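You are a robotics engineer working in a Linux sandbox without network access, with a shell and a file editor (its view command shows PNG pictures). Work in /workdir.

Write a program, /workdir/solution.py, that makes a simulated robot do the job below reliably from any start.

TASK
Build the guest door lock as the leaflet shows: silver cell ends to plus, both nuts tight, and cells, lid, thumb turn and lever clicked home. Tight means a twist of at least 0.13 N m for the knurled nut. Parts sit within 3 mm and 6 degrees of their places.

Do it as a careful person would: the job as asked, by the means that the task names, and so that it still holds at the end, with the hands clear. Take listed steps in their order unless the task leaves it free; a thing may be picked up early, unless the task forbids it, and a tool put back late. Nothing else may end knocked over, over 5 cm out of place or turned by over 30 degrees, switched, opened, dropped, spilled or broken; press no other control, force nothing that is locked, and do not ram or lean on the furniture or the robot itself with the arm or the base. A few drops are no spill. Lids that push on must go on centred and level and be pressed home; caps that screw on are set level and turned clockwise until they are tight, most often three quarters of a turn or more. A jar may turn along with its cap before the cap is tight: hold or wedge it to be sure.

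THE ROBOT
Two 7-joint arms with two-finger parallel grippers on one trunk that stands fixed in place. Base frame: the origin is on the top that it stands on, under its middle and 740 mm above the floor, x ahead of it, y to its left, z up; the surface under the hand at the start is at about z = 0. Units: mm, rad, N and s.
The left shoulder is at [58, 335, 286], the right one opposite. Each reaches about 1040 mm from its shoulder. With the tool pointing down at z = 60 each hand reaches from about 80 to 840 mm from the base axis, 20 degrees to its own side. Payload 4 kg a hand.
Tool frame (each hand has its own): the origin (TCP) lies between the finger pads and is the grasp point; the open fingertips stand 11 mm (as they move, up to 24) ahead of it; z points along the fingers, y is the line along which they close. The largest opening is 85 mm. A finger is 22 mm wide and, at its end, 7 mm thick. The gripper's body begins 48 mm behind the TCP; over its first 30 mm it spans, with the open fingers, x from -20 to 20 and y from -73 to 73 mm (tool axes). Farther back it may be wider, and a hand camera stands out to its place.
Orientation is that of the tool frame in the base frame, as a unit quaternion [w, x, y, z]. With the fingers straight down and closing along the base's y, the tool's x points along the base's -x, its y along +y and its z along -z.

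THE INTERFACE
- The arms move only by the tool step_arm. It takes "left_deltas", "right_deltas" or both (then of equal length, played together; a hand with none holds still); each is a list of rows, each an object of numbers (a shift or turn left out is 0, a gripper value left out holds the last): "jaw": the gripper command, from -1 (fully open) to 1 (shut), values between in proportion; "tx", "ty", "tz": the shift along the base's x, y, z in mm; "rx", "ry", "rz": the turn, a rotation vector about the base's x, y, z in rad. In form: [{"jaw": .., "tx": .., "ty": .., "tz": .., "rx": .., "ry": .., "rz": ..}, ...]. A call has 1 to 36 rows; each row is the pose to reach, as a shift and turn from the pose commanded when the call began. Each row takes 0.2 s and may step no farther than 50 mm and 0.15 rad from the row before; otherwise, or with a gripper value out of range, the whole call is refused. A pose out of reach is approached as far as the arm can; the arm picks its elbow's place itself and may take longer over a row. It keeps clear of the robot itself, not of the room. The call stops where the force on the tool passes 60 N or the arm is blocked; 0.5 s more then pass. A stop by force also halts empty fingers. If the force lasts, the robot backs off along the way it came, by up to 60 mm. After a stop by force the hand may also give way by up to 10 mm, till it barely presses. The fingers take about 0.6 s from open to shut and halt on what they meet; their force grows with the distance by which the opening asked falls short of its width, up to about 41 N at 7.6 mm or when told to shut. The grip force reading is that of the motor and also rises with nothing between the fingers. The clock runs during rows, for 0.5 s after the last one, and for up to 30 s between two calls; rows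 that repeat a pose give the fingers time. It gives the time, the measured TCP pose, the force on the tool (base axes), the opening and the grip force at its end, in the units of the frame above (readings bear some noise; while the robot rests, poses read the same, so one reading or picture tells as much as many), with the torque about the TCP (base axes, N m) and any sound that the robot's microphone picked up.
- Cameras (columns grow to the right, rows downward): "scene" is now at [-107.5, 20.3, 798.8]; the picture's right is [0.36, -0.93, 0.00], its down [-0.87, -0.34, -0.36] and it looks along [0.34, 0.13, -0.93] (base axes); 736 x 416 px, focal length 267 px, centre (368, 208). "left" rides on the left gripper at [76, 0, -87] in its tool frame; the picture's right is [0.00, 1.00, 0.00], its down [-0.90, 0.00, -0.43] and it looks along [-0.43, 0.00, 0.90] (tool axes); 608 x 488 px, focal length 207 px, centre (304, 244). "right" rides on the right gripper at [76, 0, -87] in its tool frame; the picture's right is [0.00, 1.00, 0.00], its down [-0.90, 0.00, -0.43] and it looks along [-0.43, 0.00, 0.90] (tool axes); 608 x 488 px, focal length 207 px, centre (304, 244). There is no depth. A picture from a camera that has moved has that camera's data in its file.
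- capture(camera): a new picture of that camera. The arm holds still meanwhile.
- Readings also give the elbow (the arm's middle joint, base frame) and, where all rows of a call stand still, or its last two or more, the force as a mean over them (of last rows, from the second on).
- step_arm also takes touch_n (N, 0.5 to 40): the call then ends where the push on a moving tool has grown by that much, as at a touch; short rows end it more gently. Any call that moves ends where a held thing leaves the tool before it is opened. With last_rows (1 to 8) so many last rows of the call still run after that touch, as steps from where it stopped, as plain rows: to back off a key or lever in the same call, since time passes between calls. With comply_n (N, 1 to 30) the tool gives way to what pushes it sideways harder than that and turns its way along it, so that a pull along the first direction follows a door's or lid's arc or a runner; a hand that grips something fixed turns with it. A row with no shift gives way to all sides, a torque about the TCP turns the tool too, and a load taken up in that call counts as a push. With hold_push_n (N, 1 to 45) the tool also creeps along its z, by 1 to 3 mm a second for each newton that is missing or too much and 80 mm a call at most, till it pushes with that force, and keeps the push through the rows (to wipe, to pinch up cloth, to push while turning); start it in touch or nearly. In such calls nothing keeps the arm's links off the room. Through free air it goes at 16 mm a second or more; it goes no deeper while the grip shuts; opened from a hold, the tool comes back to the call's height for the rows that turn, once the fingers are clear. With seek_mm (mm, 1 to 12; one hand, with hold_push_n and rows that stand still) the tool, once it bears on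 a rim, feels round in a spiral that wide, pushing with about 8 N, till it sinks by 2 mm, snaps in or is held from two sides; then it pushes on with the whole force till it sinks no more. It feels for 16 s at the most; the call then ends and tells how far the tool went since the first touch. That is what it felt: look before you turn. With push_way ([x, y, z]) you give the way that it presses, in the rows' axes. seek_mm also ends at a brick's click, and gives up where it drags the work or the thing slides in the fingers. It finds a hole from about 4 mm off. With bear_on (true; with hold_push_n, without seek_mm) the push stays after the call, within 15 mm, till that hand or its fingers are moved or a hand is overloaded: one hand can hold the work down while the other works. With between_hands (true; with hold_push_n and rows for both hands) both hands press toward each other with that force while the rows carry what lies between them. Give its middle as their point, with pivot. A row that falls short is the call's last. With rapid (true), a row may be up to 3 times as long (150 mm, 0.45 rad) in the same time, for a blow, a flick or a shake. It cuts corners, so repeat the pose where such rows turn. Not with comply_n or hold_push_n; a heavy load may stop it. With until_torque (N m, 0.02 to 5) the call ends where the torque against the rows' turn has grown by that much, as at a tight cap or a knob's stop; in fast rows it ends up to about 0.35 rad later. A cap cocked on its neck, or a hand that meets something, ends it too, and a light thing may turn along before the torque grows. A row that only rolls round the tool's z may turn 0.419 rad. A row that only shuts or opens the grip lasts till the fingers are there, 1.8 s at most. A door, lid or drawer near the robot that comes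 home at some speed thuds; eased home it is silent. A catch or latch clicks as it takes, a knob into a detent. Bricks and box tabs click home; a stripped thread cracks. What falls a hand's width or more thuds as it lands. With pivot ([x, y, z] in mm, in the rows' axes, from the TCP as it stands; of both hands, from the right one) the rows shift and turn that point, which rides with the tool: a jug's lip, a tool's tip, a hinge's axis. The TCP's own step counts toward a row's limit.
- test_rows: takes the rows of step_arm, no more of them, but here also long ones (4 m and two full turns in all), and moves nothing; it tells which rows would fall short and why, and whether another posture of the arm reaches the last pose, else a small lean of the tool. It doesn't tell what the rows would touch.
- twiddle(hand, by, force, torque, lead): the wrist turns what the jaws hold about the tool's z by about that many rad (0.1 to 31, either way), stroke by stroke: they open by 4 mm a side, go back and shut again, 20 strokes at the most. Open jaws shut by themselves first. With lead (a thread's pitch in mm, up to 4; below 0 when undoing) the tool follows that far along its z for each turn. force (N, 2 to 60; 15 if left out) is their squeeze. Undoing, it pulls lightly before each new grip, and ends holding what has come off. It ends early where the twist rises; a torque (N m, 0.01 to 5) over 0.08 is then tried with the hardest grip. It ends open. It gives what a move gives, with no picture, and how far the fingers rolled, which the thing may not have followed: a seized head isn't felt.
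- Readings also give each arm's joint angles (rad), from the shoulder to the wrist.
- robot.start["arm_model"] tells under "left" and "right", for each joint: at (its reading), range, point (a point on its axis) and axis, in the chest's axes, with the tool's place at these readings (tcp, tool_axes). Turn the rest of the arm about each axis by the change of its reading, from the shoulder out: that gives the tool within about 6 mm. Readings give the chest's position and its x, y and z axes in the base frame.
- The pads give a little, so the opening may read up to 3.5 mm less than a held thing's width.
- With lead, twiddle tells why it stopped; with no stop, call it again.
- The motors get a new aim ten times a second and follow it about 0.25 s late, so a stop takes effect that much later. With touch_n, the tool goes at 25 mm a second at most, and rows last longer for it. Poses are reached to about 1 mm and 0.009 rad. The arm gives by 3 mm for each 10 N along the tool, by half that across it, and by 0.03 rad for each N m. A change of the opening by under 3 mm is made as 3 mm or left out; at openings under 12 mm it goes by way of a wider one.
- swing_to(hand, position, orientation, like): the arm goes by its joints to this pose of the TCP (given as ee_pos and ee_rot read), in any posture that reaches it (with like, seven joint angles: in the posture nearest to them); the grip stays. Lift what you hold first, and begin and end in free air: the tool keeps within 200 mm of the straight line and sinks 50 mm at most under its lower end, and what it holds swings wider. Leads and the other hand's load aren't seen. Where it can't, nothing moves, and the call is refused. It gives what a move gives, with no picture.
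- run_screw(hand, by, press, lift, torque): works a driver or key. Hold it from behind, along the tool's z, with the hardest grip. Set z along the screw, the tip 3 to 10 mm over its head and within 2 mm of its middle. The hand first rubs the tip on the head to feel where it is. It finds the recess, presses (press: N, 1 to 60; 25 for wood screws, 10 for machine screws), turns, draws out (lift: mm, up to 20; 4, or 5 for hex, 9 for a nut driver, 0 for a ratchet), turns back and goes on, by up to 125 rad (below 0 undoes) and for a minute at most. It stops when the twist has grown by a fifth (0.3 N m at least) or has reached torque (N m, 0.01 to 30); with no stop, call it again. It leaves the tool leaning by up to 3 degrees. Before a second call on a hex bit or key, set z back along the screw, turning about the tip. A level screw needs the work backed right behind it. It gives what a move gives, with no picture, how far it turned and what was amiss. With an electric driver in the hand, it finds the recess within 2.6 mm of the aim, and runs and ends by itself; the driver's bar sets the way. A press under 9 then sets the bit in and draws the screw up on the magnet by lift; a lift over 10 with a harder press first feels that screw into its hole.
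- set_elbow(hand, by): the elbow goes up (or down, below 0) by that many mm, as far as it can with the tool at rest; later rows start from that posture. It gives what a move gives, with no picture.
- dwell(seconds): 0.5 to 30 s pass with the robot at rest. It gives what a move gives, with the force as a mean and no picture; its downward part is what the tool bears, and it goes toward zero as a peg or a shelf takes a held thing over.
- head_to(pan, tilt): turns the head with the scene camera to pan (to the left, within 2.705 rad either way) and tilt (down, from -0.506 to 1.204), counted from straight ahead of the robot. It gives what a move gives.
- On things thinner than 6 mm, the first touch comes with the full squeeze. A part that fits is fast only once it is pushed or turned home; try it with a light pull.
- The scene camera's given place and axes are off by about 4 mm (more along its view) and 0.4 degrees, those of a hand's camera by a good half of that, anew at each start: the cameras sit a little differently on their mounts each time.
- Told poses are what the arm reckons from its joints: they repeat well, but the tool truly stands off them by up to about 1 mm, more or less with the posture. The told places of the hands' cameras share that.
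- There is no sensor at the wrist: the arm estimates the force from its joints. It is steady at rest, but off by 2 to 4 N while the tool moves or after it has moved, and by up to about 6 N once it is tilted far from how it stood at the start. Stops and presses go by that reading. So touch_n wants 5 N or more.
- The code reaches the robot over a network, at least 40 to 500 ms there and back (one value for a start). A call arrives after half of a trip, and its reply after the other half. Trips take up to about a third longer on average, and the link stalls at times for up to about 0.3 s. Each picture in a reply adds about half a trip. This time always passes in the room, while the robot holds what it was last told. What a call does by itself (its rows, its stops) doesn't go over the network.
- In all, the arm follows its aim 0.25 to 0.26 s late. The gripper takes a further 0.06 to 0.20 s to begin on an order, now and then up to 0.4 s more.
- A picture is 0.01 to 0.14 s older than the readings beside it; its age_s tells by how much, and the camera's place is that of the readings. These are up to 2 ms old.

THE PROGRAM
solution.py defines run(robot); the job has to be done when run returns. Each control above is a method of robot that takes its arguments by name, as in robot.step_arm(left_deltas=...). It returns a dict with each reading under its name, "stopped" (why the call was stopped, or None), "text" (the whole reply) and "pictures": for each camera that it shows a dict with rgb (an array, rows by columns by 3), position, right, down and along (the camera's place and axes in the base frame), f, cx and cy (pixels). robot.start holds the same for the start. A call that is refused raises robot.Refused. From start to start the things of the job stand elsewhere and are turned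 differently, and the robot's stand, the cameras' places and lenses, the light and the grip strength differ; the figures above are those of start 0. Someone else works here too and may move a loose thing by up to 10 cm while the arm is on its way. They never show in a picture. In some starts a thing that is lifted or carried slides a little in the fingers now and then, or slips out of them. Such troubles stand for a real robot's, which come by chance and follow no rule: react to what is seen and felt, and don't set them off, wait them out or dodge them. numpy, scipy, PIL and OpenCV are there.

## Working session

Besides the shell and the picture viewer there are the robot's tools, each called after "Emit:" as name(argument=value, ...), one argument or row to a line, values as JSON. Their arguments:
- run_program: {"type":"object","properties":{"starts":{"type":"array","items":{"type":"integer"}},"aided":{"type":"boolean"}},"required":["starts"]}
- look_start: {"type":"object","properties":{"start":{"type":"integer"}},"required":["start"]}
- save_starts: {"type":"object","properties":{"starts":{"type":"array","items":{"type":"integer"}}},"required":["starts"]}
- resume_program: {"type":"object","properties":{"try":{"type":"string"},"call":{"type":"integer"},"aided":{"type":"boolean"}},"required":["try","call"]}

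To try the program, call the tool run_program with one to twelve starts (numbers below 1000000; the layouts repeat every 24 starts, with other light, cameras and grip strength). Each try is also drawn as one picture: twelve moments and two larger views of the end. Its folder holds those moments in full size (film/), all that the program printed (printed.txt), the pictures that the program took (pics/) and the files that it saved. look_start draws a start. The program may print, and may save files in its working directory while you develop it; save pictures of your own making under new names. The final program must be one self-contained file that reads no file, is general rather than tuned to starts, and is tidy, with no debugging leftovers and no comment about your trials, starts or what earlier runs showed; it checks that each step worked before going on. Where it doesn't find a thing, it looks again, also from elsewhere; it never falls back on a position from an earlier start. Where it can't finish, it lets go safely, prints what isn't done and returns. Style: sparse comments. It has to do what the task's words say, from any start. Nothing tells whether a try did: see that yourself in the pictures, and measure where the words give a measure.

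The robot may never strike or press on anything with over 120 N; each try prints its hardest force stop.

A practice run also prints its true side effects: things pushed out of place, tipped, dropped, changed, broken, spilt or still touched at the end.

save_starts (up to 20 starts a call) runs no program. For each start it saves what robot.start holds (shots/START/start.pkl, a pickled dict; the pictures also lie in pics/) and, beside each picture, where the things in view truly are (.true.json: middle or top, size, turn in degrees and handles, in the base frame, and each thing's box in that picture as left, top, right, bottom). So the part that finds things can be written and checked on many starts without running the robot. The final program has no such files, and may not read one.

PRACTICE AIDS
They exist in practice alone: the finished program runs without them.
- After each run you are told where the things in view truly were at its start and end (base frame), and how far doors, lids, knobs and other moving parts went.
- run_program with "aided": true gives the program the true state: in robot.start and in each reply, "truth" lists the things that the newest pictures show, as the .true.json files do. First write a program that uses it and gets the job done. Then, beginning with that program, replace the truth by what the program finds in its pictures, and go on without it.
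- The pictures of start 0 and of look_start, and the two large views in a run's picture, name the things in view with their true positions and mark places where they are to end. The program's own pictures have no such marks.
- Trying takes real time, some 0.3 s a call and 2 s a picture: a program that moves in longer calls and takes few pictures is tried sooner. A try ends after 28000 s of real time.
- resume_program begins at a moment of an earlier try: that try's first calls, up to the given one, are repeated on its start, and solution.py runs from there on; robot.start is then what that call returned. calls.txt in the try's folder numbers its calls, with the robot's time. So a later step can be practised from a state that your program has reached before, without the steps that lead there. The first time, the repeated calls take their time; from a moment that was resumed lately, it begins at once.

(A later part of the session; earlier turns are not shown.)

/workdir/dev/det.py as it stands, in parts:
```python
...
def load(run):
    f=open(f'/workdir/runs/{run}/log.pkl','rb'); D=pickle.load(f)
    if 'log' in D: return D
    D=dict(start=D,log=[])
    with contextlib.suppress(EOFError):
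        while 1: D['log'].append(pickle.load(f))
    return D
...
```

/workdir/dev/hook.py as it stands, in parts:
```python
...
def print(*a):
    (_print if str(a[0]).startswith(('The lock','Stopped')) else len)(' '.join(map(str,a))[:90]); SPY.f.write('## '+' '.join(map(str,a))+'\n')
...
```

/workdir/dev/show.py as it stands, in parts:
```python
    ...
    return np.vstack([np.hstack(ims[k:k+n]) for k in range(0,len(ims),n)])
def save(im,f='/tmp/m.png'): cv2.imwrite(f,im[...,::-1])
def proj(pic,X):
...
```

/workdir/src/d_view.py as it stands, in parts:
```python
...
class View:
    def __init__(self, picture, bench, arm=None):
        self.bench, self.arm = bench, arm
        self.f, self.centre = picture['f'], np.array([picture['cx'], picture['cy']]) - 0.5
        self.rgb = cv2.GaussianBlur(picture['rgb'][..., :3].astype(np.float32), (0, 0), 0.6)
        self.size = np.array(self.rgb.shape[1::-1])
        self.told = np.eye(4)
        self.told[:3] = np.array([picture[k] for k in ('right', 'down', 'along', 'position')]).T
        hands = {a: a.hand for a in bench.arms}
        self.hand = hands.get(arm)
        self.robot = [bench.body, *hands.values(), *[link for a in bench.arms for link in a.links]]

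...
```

Emit:
run_program(
  starts=[312,313,314,315,316,317,318,319,320,321,322,323],
)

```text
start 312: the program ran to its end; ended at 1365 s after 452 calls; force stops 0; side effects: none; picture: runs/038_start312/film.png
truly, at the start (base frame, mm): spring cassette middle [413.0, 304.0, 7.0], turned 92.0 degrees; lock circuit board middle [112.0, 153.0, 7.0], turned 43.0 degrees; square spindle middle [477.0, 405.0, 41.0], turned -93.0 degrees; brass tailpiece middle [474.0, 355.0, 34.0], turned -93.0 degrees; cell holder middle [216.0, 415.0, 7.0], turned 88.0 degrees; lock cover middle [484.0, 9.0, 13.0], turned 59.0 degrees; lock cell middle [279.0, 596.0, 7.0], turned 92.0 degrees; lock cell middle [381.0, 404.0, 7.0], turned -149.0 degrees; lock cell middle [147.0, 290.0, 7.0], turned 30.0 degrees; lock cell middle [231.0, 278.0, 7.0], turned -139.0 degrees; knurled nut middle [596.0, -234.0, 7.0], turned 86.0 degrees; battery lid middle [308.0, -367.0, 13.0], turned -104.0 degrees; thumb turn middle [370.0, -205.0, 11.0], turned 7.0 degrees; door lever middle [115.0, -152.0, 11.0], turned -108.0 degrees; cell rest middle [340.0, 485.0, 5.0], turned -90.0 degrees; leaflet middle [673.0, 87.0, 133.0], turned -90.0 degrees
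truly, at the end (base frame, mm): spring cassette middle [295.0, 152.0, 72.0], turned 0.0 degrees; square spindle middle [295.0, 152.0, 80.0], turned -90.0 degrees; lock cover middle [295.0, 114.0, 74.0], turned -90.0 degrees; knurled nut middle [295.0, 34.0, 94.0], turned 24.0 degrees; knurled nut middle [295.0, 190.0, 94.0], turned -115.0 degrees; battery lid middle [295.0, -42.0, 74.0], turned -90.0 degrees; thumb turn middle [295.0, 108.0, 98.0], turned 90.0 degrees; door lever middle [346.0, 152.0, 110.0], turned -90.0 degrees
The lock is built.

start 313: the program ran to its end; ended at 1594 s after 525 calls; force stops 0; side effects: none; picture: runs/038_start313/film.png
truly, at the start (base frame, mm): spring cassette middle [523.0, 439.0, 7.0], turned 115.0 degrees; lock circuit board middle [365.0, 254.0, 7.0], turned -96.0 degrees; square spindle middle [499.0, 260.0, 41.0], turned -70.0 degrees; brass tailpiece middle [516.0, 213.0, 34.0], turned -70.0 degrees; cell holder middle [244.0, 294.0, 7.0], turned 29.0 degrees; lock cover middle [385.0, -369.0, 13.0], turned 69.0 degrees; lock cell middle [148.0, 446.0, 7.0], turned 13.0 degrees; lock cell middle [335.0, 475.0, 7.0], turned -3.0 degrees; lock cell middle [322.0, 152.0, 7.0], turned 18.0 degrees; lock cell middle [366.0, 331.0, 7.0], turned 101.0 degrees; knurled nut middle [133.0, -299.0, 7.0], turned 158.0 degrees; knurled nut middle [358.0, -540.0, 7.0], turned 118.0 degrees; battery lid middle [258.0, -543.0, 13.0], turned 111.0 degrees; thumb turn middle [421.0, -187.0, 11.0], turned 164.0 degrees; door lever middle [497.0, 37.0, 11.0], turned 71.0 degrees; cell rest middle [333.0, 433.0, 5.0], turned -109.0 degrees
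truly, at the end (base frame, mm): spring cassette middle [295.0, 52.0, 72.0], turned 90.0 degrees; square spindle middle [295.0, 52.0, 80.0], turned -90.0 degrees; lock cover middle [295.0, 13.0, 74.0], turned -90.0 degrees; knurled nut middle [295.0, -66.0, 94.0], turned 74.0 degrees; knurled nut middle [295.0, 90.0, 94.0], turned -150.0 degrees; battery lid middle [295.0, -142.0, 74.0], turned -90.0 degrees; thumb turn middle [295.0, 8.0, 98.0], turned -90.0 degrees; door lever middle [346.0, 52.0, 110.0], turned -90.0 degrees
The lock is built.

start 314: the program ran to its end; ended at 1630 s after 478 calls; force stops 0; side effects: none; picture: runs/038_start314/film.png
truly, at the start (base frame, mm): spring cassette middle [101.0, 26.0, 7.0], turned 34.0 degrees; lock circuit board middle [422.0, -364.0, 7.0], turned 130.0 degrees; square spindle middle [475.0, -25.0, 41.0], turned -73.0 degrees; brass tailpiece middle [490.0, -72.0, 34.0], turned -73.0 degrees; cell holder middle [250.0, -129.0, 7.0], turned 4.0 degrees; lock cover middle [359.0, -614.0, 13.0], turned -10.0 degrees; lock cell middle [518.0, 77.0, 7.0], turned -29.0 degrees; lock cell middle [479.0, -271.0, 7.0], turned 60.0 degrees; lock cell middle [387.0, -45.0, 7.0], turned -69.0 degrees; lock cell middle [466.0, 142.0, 7.0], turned -60.0 degrees; knurled nut middle [578.0, -660.0, 7.0], turned 123.0 degrees; knurled nut middle [263.0, -702.0, 7.0], turned 75.0 degrees; battery lid middle [221.0, -834.0, 13.0], turned 142.0 degrees; thumb turn middle [434.0, -719.0, 11.0], turned 86.0 degrees; door lever middle [121.0, -537.0, 11.0], turned -73.0 degrees; spindle block middle [490.0, -72.0, 13.0], turned -73.0 degrees
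truly, at the end (base frame, mm): lock cover middle [295.0, -287.0, 74.0], turned -90.0 degrees; knurled nut middle [295.0, -366.0, 94.0], turned -139.0 degrees; knurled nut middle [295.0, -210.0, 94.0], turned 145.0 degrees; battery lid middle [295.0, -442.0, 74.0], turned -90.0 degrees; thumb turn middle [295.0, -292.0, 98.0], turned 90.0 degrees; door lever middle [346.0, -248.0, 110.0], turned -90.0 degrees
thumb turn: it slipped out
The lock is built.

start 315: the program ran to its end; ended at 1697 s after 557 calls; force stops 0; side effects: none; picture: runs/038_start315/film.png
truly, at the start (base frame, mm): spring cassette middle [240.0, 318.0, 7.0], turned -74.0 degrees; lock circuit board middle [483.0, 406.0, 7.0], turned 127.0 degrees; square spindle middle [492.0, 289.0, 41.0], turned -83.0 degrees; brass tailpiece middle [499.0, 239.0, 34.0], turned -83.0 degrees; cell holder middle [180.0, 50.0, 7.0], turned -55.0 degrees; lock cover middle [492.0, -5.0, 13.0], turned 85.0 degrees; lock cell middle [359.0, 177.0, 7.0], turned 162.0 degrees; lock cell middle [227.0, 448.0, 7.0], turned -34.0 degrees; lock cell middle [293.0, 210.0, 7.0], turned -121.0 degrees; lock cell middle [423.0, 204.0, 7.0], turned -79.0 degrees; knurled nut middle [430.0, -553.0, 7.0], turned 45.0 degrees; battery lid middle [118.0, -173.0, 13.0], turned 116.0 degrees; thumb turn middle [384.0, -497.0, 11.0], turned -145.0 degrees; door lever middle [412.0, -292.0, 18.0], turned 107.0 degrees; cell rest middle [340.0, 385.0, 5.0], turned -90.0 degrees; spindle block middle [499.0, 239.0, 13.0], turned -83.0 degrees
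truly, at the end (base frame, mm): lock cover middle [295.0, 14.0, 74.0], turned -90.0 degrees; knurled nut middle [295.0, 90.0, 94.0], turned 121.0 degrees; knurled nut middle [295.0, -66.0, 94.0], turned 167.0 degrees; battery lid middle [295.0, -142.0, 74.0], turned -90.0 degrees; thumb turn middle [295.0, 8.0, 98.0], turned 90.0 degrees; door lever middle [346.0, 52.0, 110.0], turned -90.0 degrees
lid: it does not sit right
lever: the fingers met something
The lock is built.

start 316: the program ran to its end; ended at 1780 s after 519 calls; force stops 0; side effects: none; picture: runs/038_start316/film.png
truly, at the start (base frame, mm): spring cassette middle [366.0, 36.0, 7.0], turned 160.0 degrees; lock circuit board middle [234.0, 216.0, 7.0], turned -11.0 degrees; square spindle middle [416.0, 288.0, 41.0], turned -88.0 degrees; brass tailpiece middle [418.0, 238.0, 34.0], turned -88.0 degrees; cell holder middle [251.0, 308.0, 7.0], turned 178.0 degrees; lock cover middle [310.0, -232.0, 13.0], turned 0.0 degrees; lock cell middle [505.0, 471.0, 7.0], turned 67.0 degrees; lock cell middle [340.0, 250.0, 7.0], turned 87.0 degrees; lock cell middle [155.0, 392.0, 7.0], turned -142.0 degrees; lock cell middle [233.0, 482.0, 16.0], turned 52.0 degrees; knurled nut middle [359.0, -287.0, 7.0], turned -101.0 degrees; knurled nut middle [184.0, -408.0, 7.0], turned 83.0 degrees; battery lid middle [264.0, -369.0, 13.0], turned -114.0 degrees; thumb turn middle [320.0, -484.0, 11.0], turned -37.0 degrees; door lever middle [457.0, -298.0, 18.0], turned -170.0 degrees; leaflet middle [615.0, 72.0, 133.0], turned -103.0 degrees
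truly, at the end (base frame, mm): lock cover middle [246.0, 63.0, 74.0], turned -90.0 degrees; knurled nut middle [245.0, 140.0, 94.0], turned 27.0 degrees; knurled nut middle [245.0, -16.0, 94.0], turned 46.0 degrees; battery lid middle [245.0, -92.0, 74.0], turned -90.0 degrees; thumb turn middle [245.0, 58.0, 98.0], turned 90.0 degrees; door lever middle [296.0, 102.0, 110.0], turned -90.0 degrees
The lock is built.

start 317: the program ran to its end; ended at 1794 s after 559 calls; force stops 0; side effects: none; picture: runs/038_start317/film.png
truly, at the start (base frame, mm): spring cassette middle [312.0, 87.0, 7.0], turned -97.0 degrees; lock circuit board middle [399.0, -124.0, 7.0], turned 106.0 degrees; square spindle middle [401.0, 188.0, 41.0], turned -84.0 degrees; brass tailpiece middle [407.0, 139.0, 34.0], turned -84.0 degrees; cell holder middle [53.0, 176.0, 7.0], turned -85.0 degrees; lock cover middle [299.0, -471.0, 13.0], turned 0.0 degrees; lock cell middle [303.0, 221.0, 16.0], turned 132.0 degrees; lock cell middle [473.0, 295.0, 7.0], turned 165.0 degrees; lock cell middle [166.0, 222.0, 7.0], turned 9.0 degrees; lock cell middle [381.0, 321.0, 7.0], turned -70.0 degrees; knurled nut middle [552.0, -526.0, 7.0], turned 116.0 degrees; knurled nut middle [357.0, -339.0, 7.0], turned 47.0 degrees; battery lid middle [227.0, -598.0, 13.0], turned -5.0 degrees; thumb turn middle [415.0, -602.0, 11.0], turned 111.0 degrees; door lever middle [470.0, -237.0, 11.0], turned -58.0 degrees; leaflet middle [641.0, -166.0, 133.0], turned -89.0 degrees
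truly, at the end (base frame, mm): lock cover middle [245.0, -136.0, 74.0], turned -90.0 degrees; knurled nut middle [245.0, -60.0, 94.0], turned -10.0 degrees; knurled nut middle [245.0, -216.0, 94.0], turned 100.0 degrees; battery lid middle [245.0, -292.0, 74.0], turned -90.0 degrees; thumb turn middle [245.0, -142.0, 98.0], turned -90.0 degrees; door lever middle [296.0, -99.0, 110.0], turned -91.0 degrees
lid: it slipped out
The lock is built.

start 318: the program ran to its end; ended at 1599 s after 537 calls; force stops 0; side effects: none; picture: runs/038_start318/film.png
truly, at the start (base frame, mm): spring cassette middle [483.0, 170.0, 7.0], turned 175.0 degrees; lock circuit board middle [206.0, 188.0, 7.0], turned -110.0 degrees; square spindle middle [529.0, 101.0, 41.0], turned -86.0 degrees; brass tailpiece middle [533.0, 51.0, 34.0], turned -86.0 degrees; cell holder middle [421.0, -187.0, 7.0], turned -14.0 degrees; lock cover middle [292.0, -473.0, 13.0], turned 5.0 degrees; lock cell middle [323.0, -42.0, 7.0], turned -21.0 degrees; lock cell middle [345.0, 195.0, 7.0], turned -11.0 degrees; lock cell middle [333.0, 59.0, 7.0], turned 48.0 degrees; lock cell middle [119.0, 103.0, 7.0], turned -121.0 degrees; knurled nut middle [552.0, -570.0, 7.0], turned 179.0 degrees; knurled nut middle [392.0, -730.0, 7.0], turned 86.0 degrees; battery lid middle [192.0, -704.0, 13.0], turned 29.0 degrees; door lever middle [519.0, -426.0, 16.0], turned -54.0 degrees; spindle block middle [533.0, 51.0, 13.0], turned -86.0 degrees; lever rest middle [505.0, -447.0, 20.0], turned -155.0 degrees
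truly, at the end (base frame, mm): lock cover middle [295.0, -186.0, 74.0], turned -90.0 degrees; knurled nut middle [295.0, -266.0, 94.0], turned -114.0 degrees; knurled nut middle [295.0, -110.0, 94.0], turned -12.0 degrees; battery lid middle [295.0, -342.0, 74.0], turned -90.0 degrees; thumb turn middle [295.0, -192.0, 98.0], turned 90.0 degrees; door lever middle [346.0, -148.0, 110.0], turned -90.0 degrees
cassette: it slipped out
lid: it slipped out
The lock is built.

start 319: the program ran to its end; ended at 3994 s after 1029 calls; force stops 0; side effects: none; picture: runs/038_start319/film.png
truly, at the start (base frame, mm): spring cassette middle [238.0, 256.0, 7.0], turned -148.0 degrees; lock circuit board middle [437.0, 79.0, 7.0], turned 108.0 degrees; square spindle middle [408.0, 252.0, 41.0], turned -76.0 degrees; brass tailpiece middle [420.0, 203.0, 34.0], turned -76.0 degrees; cell holder middle [272.0, 152.0, 7.0], turned 52.0 degrees; lock cover middle [297.0, -342.0, 13.0], turned -6.0 degrees; lock cell middle [307.0, 269.0, 7.0], turned -83.0 degrees; lock cell middle [112.0, 121.0, 7.0], turned 169.0 degrees; lock cell middle [311.0, 420.0, 7.0], turned -117.0 degrees; lock cell middle [238.0, 425.0, 7.0], turned 135.0 degrees; knurled nut middle [559.0, -538.0, 7.0], turned 38.0 degrees; knurled nut middle [23.0, -141.0, 7.0], turned -174.0 degrees; battery lid middle [287.0, -471.0, 13.0], turned 16.0 degrees; thumb turn middle [281.0, -617.0, 11.0], turned -147.0 degrees; door lever middle [352.0, -86.0, 11.0], turned -118.0 degrees; oil can middle [660.0, 400.0, 93.0], turned -70.0 degrees
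truly, at the end (base frame, mm): spring cassette middle [245.0, 2.0, 72.0], turned -180.0 degrees; square spindle middle [245.0, 2.0, 80.0], turned -90.0 degrees; lock cover middle [245.0, -37.0, 74.0], turned -90.0 degrees; knurled nut middle [245.0, -116.0, 94.0], turned 163.0 degrees; knurled nut middle [245.0, 40.0, 94.0], turned -85.0 degrees; battery lid middle [245.0, -192.0, 74.0], turned -90.0 degrees; thumb turn middle [245.0, -42.0, 98.0], turned -90.0 degrees; door lever middle [296.0, 2.0, 110.0], turned -90.0 degrees
cassette: it slipped out
holder: it slipped out
nut: it is not at its seat
thumb turn: it slipped out
The lock is built.

start 320: the program ran to its end; ended at 1817 s after 554 calls; force stops 0; side effects: none; picture: runs/038_start320/film.png
truly, at the start (base frame, mm): spring cassette middle [407.0, -234.0, 7.0], turned 34.0 degrees; lock circuit board middle [443.0, -96.0, 7.0], turned 102.0 degrees; square spindle middle [318.0, 65.0, 41.0], turned -96.0 degrees; brass tailpiece middle [313.0, 15.0, 34.0], turned -96.0 degrees; cell holder middle [199.0, 60.0, 7.0], turned 11.0 degrees; lock cover middle [268.0, -524.0, 13.0], turned -3.0 degrees; lock cell middle [70.0, -160.0, 7.0], turned 101.0 degrees; lock cell middle [337.0, 241.0, 7.0], turned 154.0 degrees; lock cell middle [445.0, 128.0, 7.0], turned 47.0 degrees; lock cell middle [170.0, 230.0, 7.0], turned -84.0 degrees; knurled nut middle [402.0, -451.0, 7.0], turned 85.0 degrees; battery lid middle [62.0, -659.0, 13.0], turned -117.0 degrees; thumb turn middle [161.0, -763.0, 11.0], turned 127.0 degrees; door lever middle [389.0, -733.0, 11.0], turned 146.0 degrees; lever rest middle [445.0, -550.0, 20.0], turned -180.0 degrees; leaflet middle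 [603.0, -154.0, 133.0], turned -83.0 degrees
truly, at the end (base frame, mm): lock cover middle [245.0, -236.0, 74.0], turned -90.0 degrees; knurled nut middle [245.0, -316.0, 94.0], turned -78.0 degrees; knurled nut middle [245.0, -160.0, 94.0], turned -89.0 degrees; battery lid middle [245.0, -392.0, 74.0], turned -90.0 degrees; thumb turn middle [245.0, -242.0, 98.0], turned -87.0 degrees; door lever middle [296.0, -198.0, 110.0], turned -90.0 degrees
cell: the fingers missed it
The lock is built.

start 321: the program ran to its end; ended at 1480 s after 487 calls; force stops 0; side effects: none; picture: runs/038_start321/film.png
truly, at the start (base frame, mm): spring cassette middle [291.0, 102.0, 7.0], turned -91.0 degrees; lock circuit board middle [363.0, 106.0, 7.0], turned -89.0 degrees; square spindle middle [445.0, 203.0, 41.0], turned -92.0 degrees; brass tailpiece middle [443.0, 153.0, 34.0], turned -92.0 degrees; cell holder middle [163.0, 208.0, 7.0], turned -131.0 degrees; lock cover middle [299.0, -450.0, 13.0], turned 8.0 degrees; lock cell middle [355.0, 174.0, 7.0], turned -64.0 degrees; lock cell middle [513.0, 364.0, 7.0], turned 111.0 degrees; lock cell middle [461.0, 309.0, 7.0], turned 72.0 degrees; lock cell middle [552.0, 317.0, 7.0], turned 86.0 degrees; knurled nut middle [250.0, -534.0, 7.0], turned 75.0 degrees; battery lid middle [111.0, -173.0, 13.0], turned -89.0 degrees; thumb turn middle [479.0, -654.0, 11.0], turned 41.0 degrees; door lever middle [424.0, -103.0, 11.0], turned -115.0 degrees; cell rest middle [340.0, 285.0, 5.0], turned -90.0 degrees; spindle block middle [443.0, 153.0, 13.0], turned -92.0 degrees
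truly, at the end (base frame, mm): square spindle middle [295.0, -48.0, 80.0], turned -90.0 degrees; lock cover middle [295.0, -87.0, 74.0], turned -90.0 degrees; knurled nut middle [295.0, -166.0, 94.0], turned 99.0 degrees; knurled nut middle [295.0, -10.0, 94.0], turned -47.0 degrees; battery lid middle [295.0, -242.0, 74.0], turned -90.0 degrees; thumb turn middle [295.0, -92.0, 98.0], turned 90.0 degrees; door lever middle [346.0, -48.0, 110.0], turned -90.0 degrees
The lock is built.

start 322: the program ran to its end; ended at 1570 s after 553 calls; force stops 0; side effects: none; picture: runs/038_start322/film.png
truly, at the start (base frame, mm): spring cassette middle [541.0, -222.0, 7.0], turned -151.0 degrees; lock circuit board middle [488.0, -329.0, 7.0], turned 44.0 degrees; square spindle middle [454.0, 4.0, 41.0], turned -80.0 degrees; brass tailpiece middle [463.0, -45.0, 34.0], turned -80.0 degrees; cell holder middle [347.0, -31.0, 7.0], turned 24.0 degrees; lock cover middle [401.0, -649.0, 13.0], turned -119.0 degrees; lock cell middle [170.0, -103.0, 7.0], turned -2.0 degrees; lock cell middle [394.0, -132.0, 7.0], turned -62.0 degrees; lock cell middle [510.0, 90.0, 7.0], turned 1.0 degrees; lock cell middle [95.0, 88.0, 7.0], turned 20.0 degrees; knurled nut middle [283.0, -650.0, 7.0], turned -109.0 degrees; knurled nut middle [422.0, -498.0, 7.0], turned -44.0 degrees; battery lid middle [144.0, -584.0, 13.0], turned -50.0 degrees; thumb turn middle [280.0, -837.0, 11.0], turned 9.0 degrees; door lever middle [588.0, -609.0, 17.0], turned -43.0 degrees; spindle block middle [463.0, -45.0, 13.0], turned -80.0 degrees
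truly, at the end (base frame, mm): lock cover middle [295.0, -286.0, 74.0], turned -90.0 degrees; knurled nut middle [295.0, -210.0, 94.0], turned 135.0 degrees; knurled nut middle [295.0, -366.0, 94.0], turned 17.0 degrees; battery lid middle [295.0, -442.0, 74.0], turned -90.0 degrees; thumb turn middle [295.0, -292.0, 98.0], turned 90.0 degrees; door lever middle [346.0, -248.0, 110.0], turned -90.0 degrees
tailpiece: it does not go in
The lock is built.

start 323: the program ran to its end; ended at 1418 s after 454 calls; force stops 0; side effects: none; picture: runs/038_start323/film.png
truly, at the start (base frame, mm): spring cassette middle [296.0, 24.0, 7.0], turned 135.0 degrees; lock circuit board middle [499.0, -158.0, 7.0], turned -52.0 degrees; square spindle middle [485.0, 93.0, 41.0], turned -95.0 degrees; brass tailpiece middle [481.0, 43.0, 34.0], turned -95.0 degrees; cell holder middle [520.0, 266.0, 7.0], turned -72.0 degrees; lock cover middle [288.0, -500.0, 13.0], turned -22.0 degrees; lock cell middle [278.0, 141.0, 16.0], turned -164.0 degrees; lock cell middle [398.0, 71.0, 7.0], turned -38.0 degrees; lock cell middle [154.0, -63.0, 7.0], turned -86.0 degrees; lock cell middle [408.0, -178.0, 7.0], turned -18.0 degrees; knurled nut middle [260.0, -753.0, 7.0], turned 128.0 degrees; knurled nut middle [428.0, -722.0, 7.0], turned 0.0 degrees; battery lid middle [101.0, -620.0, 13.0], turned -162.0 degrees; thumb turn middle [461.0, -652.0, 11.0], turned 45.0 degrees; door lever middle [316.0, -646.0, 11.0], turned -91.0 degrees; lever rest middle [495.0, -500.0, 20.0], turned 180.0 degrees
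truly, at the end (base frame, mm): lock cover middle [295.0, -187.0, 74.0], turned -90.0 degrees; knurled nut middle [295.0, -266.0, 94.0], turned -42.0 degrees; knurled nut middle [295.0, -110.0, 94.0], turned 98.0 degrees; battery lid middle [295.0, -342.0, 74.0], turned -90.0 degrees; thumb turn middle [295.0, -192.0, 98.0], turned 90.0 degrees; door lever middle [346.0, -148.0, 110.0], turned -90.0 degrees
The lock is built.
```

```bash
cd /workdir; cmp solution.py old/final12.py && echo same; ls runs/038_start319 runs/038_start319/film; ls runs/038_start319/pics | wc -l; ls runs/038_start319/pics | tail -4; head -c 600 runs/038_start319/calls.txt; for s in $(seq 312 323); do echo $s $(grep -c twiddle runs/038_start$s/calls.txt) $(ls runs/038_start$s/pics/*.png | wc -l) $(cat runs/038_start$s/printed.txt | tr '\n' ';'); done
```

```text
same
runs/038_start319:
calls.txt
film
film.png
pics
printed.txt
solution.py

runs/038_start319/film:
00_0s.png
01_57s.png
02_168s.png
03_292s.png
04_475s.png
05_821s.png
06_1309s.png
07_1650s.png
08_2067s.png
09_2551s.png
10_3507s.png
11_3994s.png
390
994_right.json
994_right.png
998_right.json
998_right.png
1 4.0 s swing_to
2 7.2 s swing_to
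3 8.4 s head_to
4 8.6 s capture
5 22.7 s swing_to
6 24.2 s step_arm
7 24.4 s capture
8 25.6 s step_arm
9 32.4 s swing_to
10 33.7 s step_arm
11 33.9 s capture
12 38.8 s swing_to
13 40.3 s step_arm
14 40.5 s capture
15 42.1 s step_arm
16 45.0 s swing_to
17 46.4 s step_arm
18 46.6 s capture
19 49.4 s swing_to
20 50.7 s step_arm
21 50.9 s capture
22 55.2 s swing_to
23 56.7 s step_arm
24 57.2 s capture
25 58.4 s step_arm
26 61.5 s swing_to
27 62.8 s step_arm
28 63.0 s capture
29 65.0 s swing_to
30 66.5 s step_arm
31 66.8 s capture
32 68.0 s step_arm
33 71.4 s swing312 16 76 The lock is built.;
313 16 87 The lock is built.;
314 16 79 thumb turn: it slipped out;The lock is built.;
315 16 94 lid: it does not sit right;lever: the fingers met something;The lock is built.;
316 16 86 The lock is built.;
317 16 89 lid: it slipped out;The lock is built.;
318 16 91 cassette: it slipped out;lid: it slipped out;The lock is built.;
319 17 195 cassette: it slipped out;holder: it slipped out;nut: it is not at its seat;thumb turn: it slipped out;The lock is built.;
320 16 89 cell: the fingers missed it;The lock is built.;
321 16 81 The lock is built.;
322 16 84 tailpiece: it does not go in;The lock is built.;
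323 16 77 The lock is built.;
```

View /workdir/runs/038_start319/film.png

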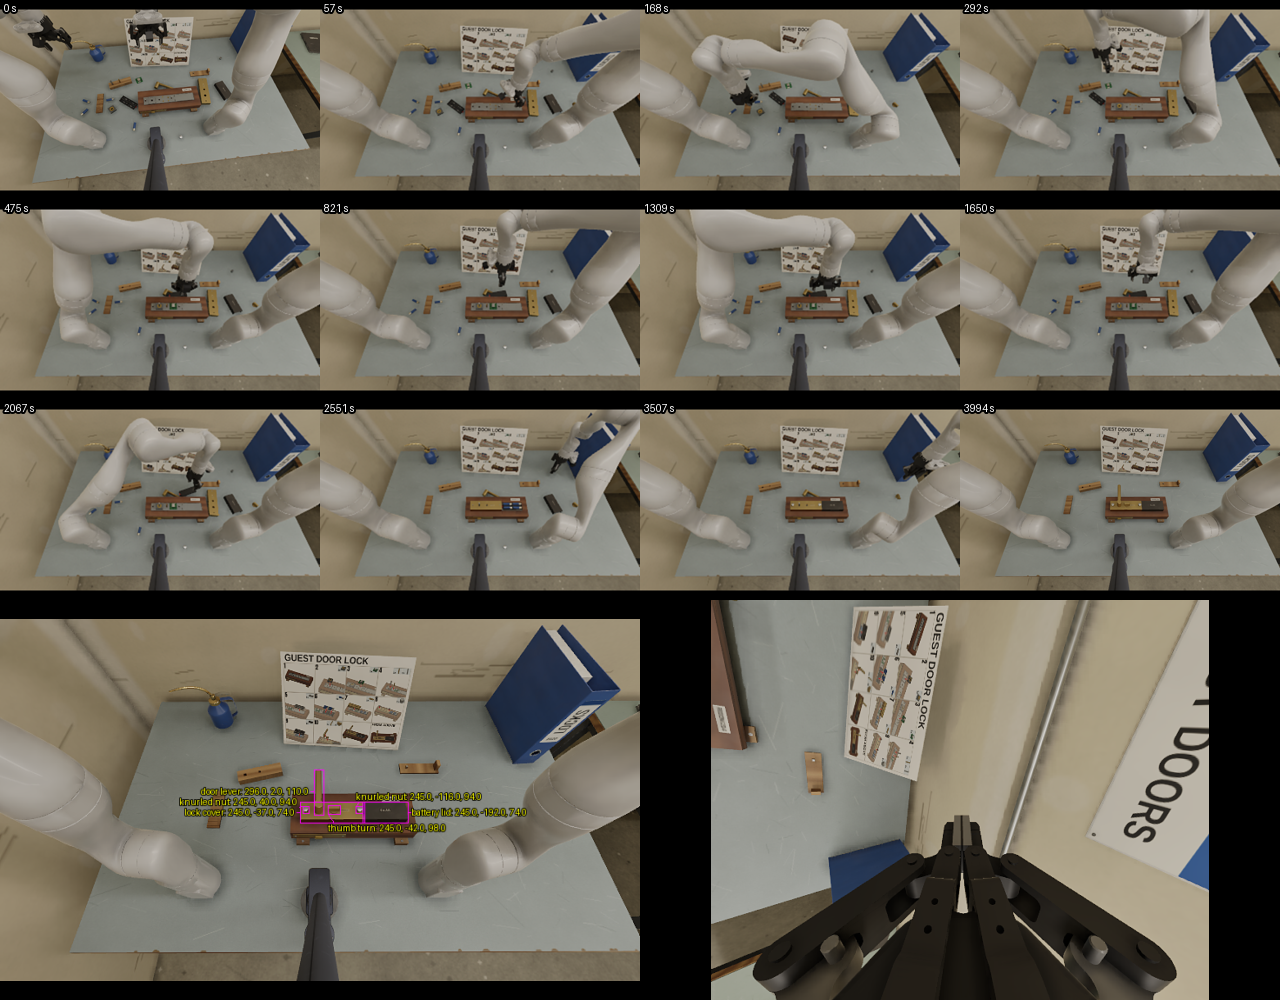

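```bash
cd /workdir; cat runs/038_start319/pics/994_right.json | head -c 500; echo; python3 - <<'EOF'
import json,glob,re,cv2,numpy as np
D={312:(295,50),313:(295,-50),314:(295,-350),315:(295,-50),316:(245,0),317:(245,-200),318:(295,-250),319:(245,-100),320:(245,-300),321:(295,-150),322:(295,-350),323:(295,-250)}
T=[]
for s,(dx,dy) in D.items():
    calls=[l.split() for l in open(f'runs/038_start{s}/calls.txt')]
    tw=[int(c[0]) for c in calls if c[-1]=='twiddle']
    u,v=np.meshgrid(np.linspace(15,170,400),np.linspace(40,-40,206))
    P=np.dstack([dx+v,dy-u,np.full(u.shape,79.)])
    best=(-1,None)
    for f in glob.glob(f'runs/038_start{s}/pics/*.png'):
        n=int(f.split('/')[-1].split('_')[0])
        if 'scene' in f or not tw[0]-45<n<tw[-1]+22: continue
        j=json.load(open(f[:-3]+'json')); j=j.get('camera',j) if isinstance(j.get('camera'),dict) else j
        R=np.array([j['right'],j['down'],j['along']]); L=(P-j['position'])@R.T
        if L[...,2].min()<20: continue
        px=(np.array([j['cx'],j['cy']])+j['f']*L[...,:2]/L[...,2:]).astype('f4')
        im=cv2.remap(cv2.imread(f),px[...,0],px[...,1],cv2.INTER_CUBIC)
        c=im[50:156,60:340].astype(int); blue=((c[...,0]-c[...,2])>35).mean()
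        q=min(blue,0.3)/L[...,2].mean()**0.5
        if q>best[0]: best=q,im
    im=best[1].copy(); cv2.putText(im,str(s),(5,20),0,0.7,(0,255,255),2); T.append(im)
cv2.imwrite('/tmp/m.png',np.vstack([np.hstack(T[i:i+3]) for i in range(0,12,3)]))
EOF
```

```text
{"position": [498.3, 32.3, 256.2], "right": [0.0013, -1.0, 0.0009], "down": [-0.9012, -0.0009, 0.4333], "along": [-0.4333, -0.0014, -0.9012], "f": 206.9, "cx": 304.0, "cy": 244.0, "age_s": 0.038}
```

View /tmp/m.png

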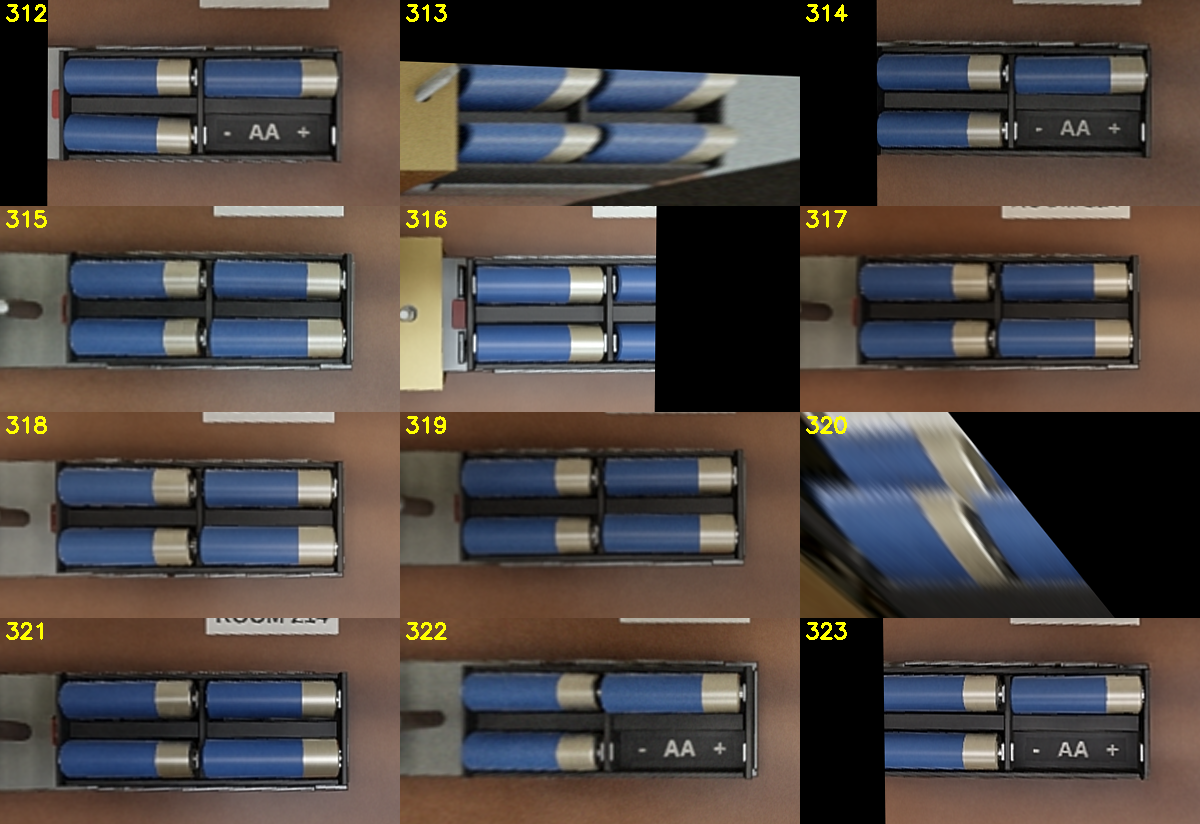

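```bash
cd /workdir; python3 - <<'EOF'
import json,glob,re,cv2,numpy as np
D={312:(295,50),314:(295,-350),316:(245,0),320:(245,-300),322:(295,-350),323:(295,-250)}
T=[]
for s,(dx,dy) in D.items():
    calls=[l.split() for l in open(f'runs/038_start{s}/calls.txt')]
    tw=[int(c[0]) for c in calls if c[-1]=='twiddle']
    u,v=np.meshgrid(np.linspace(15,170,400),np.linspace(40,-40,206))
    P=np.dstack([dx+v,dy-u,np.full(u.shape,79.)])
    C=[]
    for f in glob.glob(f'runs/038_start{s}/pics/*.png'):
        n=int(f.split('/')[-1].split('_')[0])
        if 'scene' in f or not tw[0]-70<n<tw[-1]+22: continue
        j=json.load(open(f[:-3]+'json'))
        R=np.array([j['right'],j['down'],j['along']]); L=(P-j['position'])@R.T
        if L[...,2].min()<20: continue
        px=(np.array([j['cx'],j['cy']])+j['f']*L[...,:2]/L[...,2:]).astype('f4')
        im=cv2.remap(cv2.imread(f),px[...,0],px[...,1],cv2.INTER_CUBIC)
        c=im.astype(int); blue=(c[...,0]-c[...,2])>25
        q=min(blue[y:y+20,x:x+60].mean() for y in (66,121) for x in (95,220))
        if q>0.3 and j['position'][2]>150: C.append((q/L[...,2].mean()**0.5*(im.max(2)[50:156,60:345]>0).mean()**4,n,im))
    C.sort(key=lambda c:-c[0]); print(s,[c[1] for c in C])
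    im=C[0][2].copy() if C else np.zeros((206,400,3),'u1'); cv2.putText(im,str(s),(5,20),0,0.7,(0,255,255),2); T.append(im)
cv2.imwrite('/tmp/m.png',np.vstack([np.hstack(T[i:i+3]) for i in range(0,6,3)]))
# closing views
E=[]
for s in range(312,324):
    im=cv2.imread(f'runs/038_start{s}/film.png'); c=cv2.resize(im[620:980,0:640],(427,240)); cv2.putText(c,str(s),(5,20),0,0.7,(0,255,255),2); E.append(c)
cv2.imwrite('/tmp/e.png',np.vstack([np.hstack(E[i:i+3]) for i in range(0,12,3)]))
EOF
```

```text
312 [313, 311]
314 [325, 358, 355, 323]
316 [354, 352, 395, 370, 380]
320 [369, 367]
322 [433, 431, 458, 449]
323 [307, 305]
```

View /tmp/m.png

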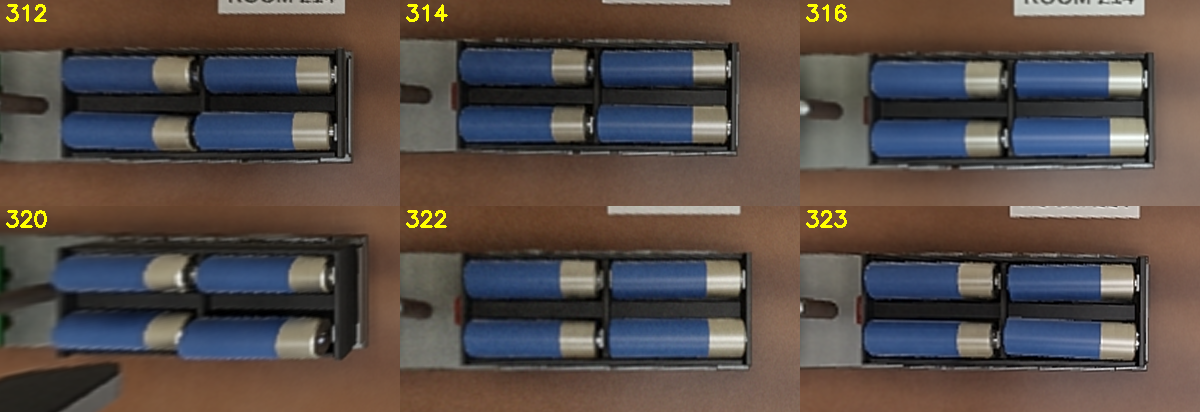

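View /tmp/e.png

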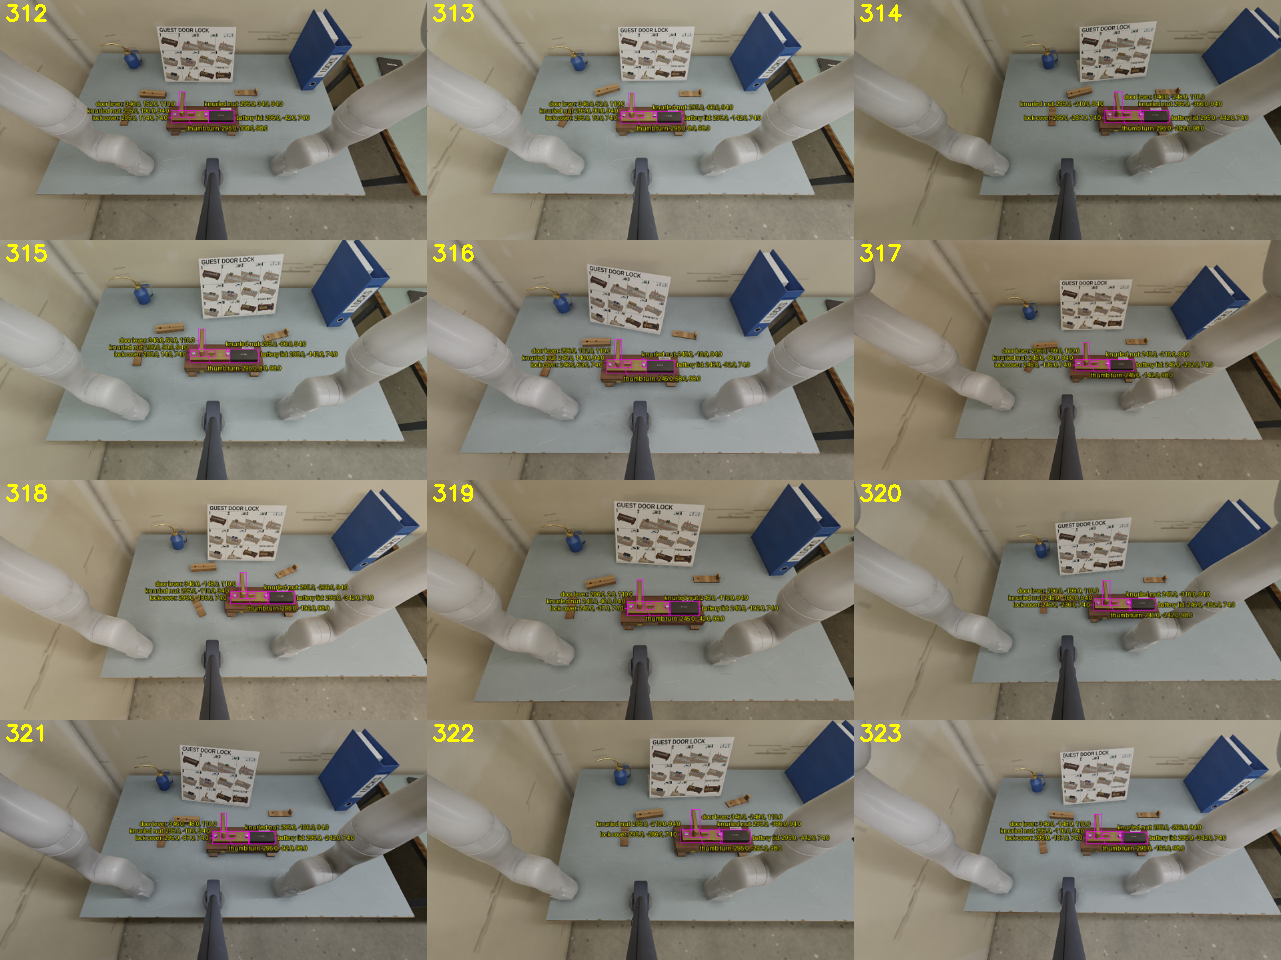

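Emit:
run_program(
  starts=[300,302,304,306,308,310],
)

```text
start 300: the program ran to its end; ended at 1566 s after 526 calls; force stops 0; side effects: none; picture: runs/039_start300/film.png
truly, at the start (base frame, mm): spring cassette middle [318.0, 259.0, 7.0], turned -148.0 degrees; lock circuit board middle [95.0, 88.0, 7.0], turned 27.0 degrees; square spindle middle [390.0, 333.0, 41.0], turned -82.0 degrees; brass tailpiece middle [397.0, 284.0, 34.0], turned -82.0 degrees; cell holder middle [157.0, 430.0, 7.0], turned 169.0 degrees; lock cover middle [286.0, -254.0, 13.0], turned -110.0 degrees; lock cell middle [408.0, 578.0, 7.0], turned -106.0 degrees; lock cell middle [397.0, 157.0, 7.0], turned -39.0 degrees; lock cell middle [578.0, 448.0, 7.0], turned 19.0 degrees; lock cell middle [71.0, 193.0, 7.0], turned -155.0 degrees; knurled nut middle [434.0, -314.0, 7.0], turned 5.0 degrees; knurled nut middle [100.0, -74.0, 7.0], turned -41.0 degrees; battery lid middle [439.0, -66.0, 13.0], turned 161.0 degrees; thumb turn middle [628.0, -156.0, 11.0], turned -36.0 degrees; door lever middle [589.0, -282.0, 11.0], turned -83.0 degrees; cell rest middle [340.0, 485.0, 5.0], turned -90.0 degrees
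truly, at the end (base frame, mm): lock cover middle [295.0, 113.0, 74.0], turned -90.0 degrees; knurled nut middle [295.0, 190.0, 94.0], turned 33.0 degrees; knurled nut middle [295.0, 34.0, 94.0], turned 30.0 degrees; battery lid middle [295.0, -42.0, 74.0], turned -90.0 degrees; thumb turn middle [295.0, 108.0, 98.0], turned 90.0 degrees; door lever middle [346.0, 152.0, 110.0], turned -90.0 degrees
The lock is built.

start 302: the program ran to its end; ended at 1922 s after 581 calls; force stops 0; side effects: none; picture: runs/039_start302/film.png
truly, at the start (base frame, mm): spring cassette middle [276.0, -99.0, 7.0], turned 19.0 degrees; lock circuit board middle [113.0, -40.0, 7.0], turned -110.0 degrees; square spindle middle [495.0, 32.0, 41.0], turned -85.0 degrees; brass tailpiece middle [499.0, -18.0, 34.0], turned -85.0 degrees; cell holder middle [293.0, 16.0, 7.0], turned 5.0 degrees; lock cover middle [201.0, -645.0, 13.0], turned -13.0 degrees; lock cell middle [60.0, 133.0, 7.0], turned -12.0 degrees; lock cell middle [147.0, 127.0, 7.0], turned 134.0 degrees; lock cell middle [420.0, -113.0, 7.0], turned 72.0 degrees; lock cell middle [183.0, -91.0, 7.0], turned 136.0 degrees; knurled nut middle [289.0, -563.0, 7.0], turned -75.0 degrees; battery lid middle [120.0, -774.0, 13.0], turned -138.0 degrees; thumb turn middle [78.0, -522.0, 11.0], turned -17.0 degrees; door lever middle [414.0, -242.0, 11.0], turned -27.0 degrees; spindle block middle [499.0, -18.0, 13.0], turned -85.0 degrees; lever rest middle [445.0, -550.0, 20.0], turned -180.0 degrees
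truly, at the end (base frame, mm): lock cover middle [245.0, -237.0, 74.0], turned -90.0 degrees; knurled nut middle [245.0, -316.0, 94.0], turned -57.0 degrees; knurled nut middle [245.0, -160.0, 94.0], turned 165.0 degrees; battery lid middle [245.0, -392.0, 74.0], turned -90.0 degrees; thumb turn middle [245.0, -242.0, 98.0], turned 90.0 degrees; door lever middle [296.0, -198.0, 110.0], turned -90.0 degrees
nut: it slipped out
thumb turn: the arm falls short
The lock is built.

start 304: the program ran to its end; ended at 2527 s after 804 calls; force stops 0; side effects: none; picture: runs/039_start304/film.png
truly, at the start (base frame, mm): spring cassette middle [319.0, 451.0, 7.0], turned -149.0 degrees; lock circuit board middle [363.0, 184.0, 7.0], turned -61.0 degrees; square spindle middle [455.0, 234.0, 41.0], turned -96.0 degrees; brass tailpiece middle [449.0, 184.0, 34.0], turned -96.0 degrees; cell holder middle [329.0, 261.0, 7.0], turned -2.0 degrees; lock cover middle [252.0, -386.0, 13.0], turned 179.0 degrees; lock cell middle [168.0, 318.0, 7.0], turned -131.0 degrees; lock cell middle [455.0, 517.0, 7.0], turned -43.0 degrees; lock cell middle [74.0, 111.0, 7.0], turned 117.0 degrees; lock cell middle [509.0, 387.0, 7.0], turned 109.0 degrees; knurled nut middle [510.0, -170.0, 7.0], turned 116.0 degrees; knurled nut middle [190.0, -317.0, 7.0], turned 86.0 degrees; battery lid middle [392.0, -511.0, 13.0], turned -156.0 degrees; thumb turn middle [394.0, -372.0, 11.0], turned -171.0 degrees; door lever middle [427.0, -49.0, 11.0], turned 110.0 degrees; cell rest middle [340.0, 385.0, 5.0], turned -90.0 degrees
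truly, at the end (base frame, mm): square spindle middle [295.0, 52.0, 80.0], turned -90.0 degrees; lock cover middle [295.0, 13.0, 74.0], turned -90.0 degrees; knurled nut middle [295.0, 90.0, 94.0], turned 164.0 degrees; knurled nut middle [295.0, -66.0, 94.0], turned 131.0 degrees; battery lid middle [295.0, -142.0, 74.0], turned -90.0 degrees; thumb turn middle [295.0, 8.0, 98.0], turned -90.0 degrees; door lever middle [346.0, 52.0, 110.0], turned -90.0 degrees
nut: it does not go in
lever: it slipped out
lever: the fingers met something
The lock is built.

start 306: the program ran to its end; ended at 1399 s after 454 calls; force stops 0; side effects: none; picture: runs/039_start306/film.png
truly, at the start (base frame, mm): spring cassette middle [208.0, -163.0, 7.0], turned -1.0 degrees; lock circuit board middle [208.0, 96.0, 7.0], turned -145.0 degrees; square spindle middle [467.0, 176.0, 41.0], turned -88.0 degrees; brass tailpiece middle [469.0, 126.0, 34.0], turned -88.0 degrees; cell holder middle [365.0, 127.0, 7.0], turned 102.0 degrees; lock cover middle [343.0, -401.0, 13.0], turned 3.0 degrees; lock cell middle [298.0, 78.0, 7.0], turned -106.0 degrees; lock cell middle [375.0, 372.0, 7.0], turned 20.0 degrees; lock cell middle [121.0, 202.0, 7.0], turned 50.0 degrees; lock cell middle [585.0, 258.0, 7.0], turned -147.0 degrees; knurled nut middle [257.0, -484.0, 7.0], turned 110.0 degrees; knurled nut middle [292.0, -525.0, 7.0], turned -108.0 degrees; battery lid middle [486.0, -246.0, 13.0], turned 146.0 degrees; thumb turn middle [626.0, -531.0, 11.0], turned 131.0 degrees; door lever middle [464.0, -93.0, 11.0], turned -19.0 degrees; leaflet middle [687.0, -178.0, 133.0], turned -89.0 degrees
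truly, at the end (base frame, mm): spring cassette middle [295.0, -48.0, 72.0], turned 90.0 degrees; square spindle middle [295.0, -48.0, 80.0], turned -90.0 degrees; lock cover middle [295.0, -87.0, 74.0], turned -90.0 degrees; knurled nut middle [295.0, -166.0, 94.0], turned -88.0 degrees; knurled nut middle [295.0, -10.0, 94.0], turned 133.0 degrees; battery lid middle [295.0, -242.0, 74.0], turned -90.0 degrees; thumb turn middle [295.0, -92.0, 98.0], turned -90.0 degrees; door lever middle [346.0, -48.0, 110.0], turned -90.0 degrees
The lock is built.

start 308: the program ran to its end; ended at 1388 s after 460 calls; force stops 0; side effects: none; picture: runs/039_start308/film.png
truly, at the start (base frame, mm): spring cassette middle [125.0, -98.0, 7.0], turned -97.0 degrees; lock circuit board middle [400.0, -383.0, 7.0], turned 142.0 degrees; square spindle middle [369.0, -121.0, 41.0], turned -52.0 degrees; brass tailpiece middle [400.0, -161.0, 34.0], turned -52.0 degrees; cell holder middle [226.0, -91.0, 7.0], turned -38.0 degrees; lock cover middle [360.0, -612.0, 13.0], turned -2.0 degrees; lock cell middle [232.0, 47.0, 7.0], turned -101.0 degrees; lock cell middle [646.0, -4.0, 7.0], turned -153.0 degrees; lock cell middle [543.0, 57.0, 7.0], turned -111.0 degrees; lock cell middle [525.0, -194.0, 7.0], turned 61.0 degrees; knurled nut middle [437.0, -726.0, 7.0], turned 72.0 degrees; knurled nut middle [317.0, -698.0, 7.0], turned 147.0 degrees; battery lid middle [157.0, -585.0, 13.0], turned 156.0 degrees; thumb turn middle [256.0, -706.0, 11.0], turned -4.0 degrees; door lever middle [492.0, -339.0, 11.0], turned 105.0 degrees; spindle block middle [400.0, -161.0, 13.0], turned -52.0 degrees
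truly, at the end (base frame, mm): lock cover middle [294.0, -286.0, 74.0], turned -90.0 degrees; knurled nut middle [295.0, -210.0, 94.0], turned 135.0 degrees; knurled nut middle [295.0, -366.0, 94.0], turned -76.0 degrees; battery lid middle [295.0, -442.0, 74.0], turned -90.0 degrees; thumb turn middle [295.0, -292.0, 98.0], turned 90.0 degrees; door lever middle [346.0, -248.0, 110.0], turned -90.0 degrees
The lock is built.

start 310: the program ran to its end; ended at 1585 s after 514 calls; force stops 0; side effects: none; picture: runs/039_start310/film.png
truly, at the start (base frame, mm): spring cassette middle [193.0, -191.0, 7.0], turned 34.0 degrees; lock circuit board middle [214.0, 203.0, 7.0], turned 41.0 degrees; square spindle middle [507.0, 57.0, 41.0], turned -128.0 degrees; brass tailpiece middle [476.0, 17.0, 34.0], turned -128.0 degrees; cell holder middle [61.0, 120.0, 7.0], turned -63.0 degrees; lock cover middle [167.0, -480.0, 13.0], turned -29.0 degrees; lock cell middle [199.0, 19.0, 7.0], turned 80.0 degrees; lock cell middle [407.0, -98.0, 7.0], turned -84.0 degrees; lock cell middle [375.0, 10.0, 7.0], turned 42.0 degrees; lock cell middle [300.0, -33.0, 7.0], turned -155.0 degrees; knurled nut middle [345.0, -622.0, 7.0], turned 95.0 degrees; knurled nut middle [310.0, -728.0, 7.0], turned 146.0 degrees; battery lid middle [478.0, -257.0, 13.0], turned -59.0 degrees; thumb turn middle [476.0, -609.0, 11.0], turned 2.0 degrees; door lever middle [640.0, -479.0, 11.0], turned 8.0 degrees; spindle block middle [476.0, 17.0, 13.0], turned -128.0 degrees
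truly, at the end (base frame, mm): lock cover middle [295.0, -186.0, 74.0], turned -90.0 degrees; knurled nut middle [295.0, -266.0, 94.0], turned -46.0 degrees; knurled nut middle [295.0, -110.0, 94.0], turned 33.0 degrees; battery lid middle [295.0, -342.0, 74.0], turned -90.0 degrees; thumb turn middle [295.0, -192.0, 98.0], turned 90.0 degrees; door lever middle [346.0, -148.0, 110.0], turned -90.0 degrees
board: the fingers missed it
The lock is built.
```

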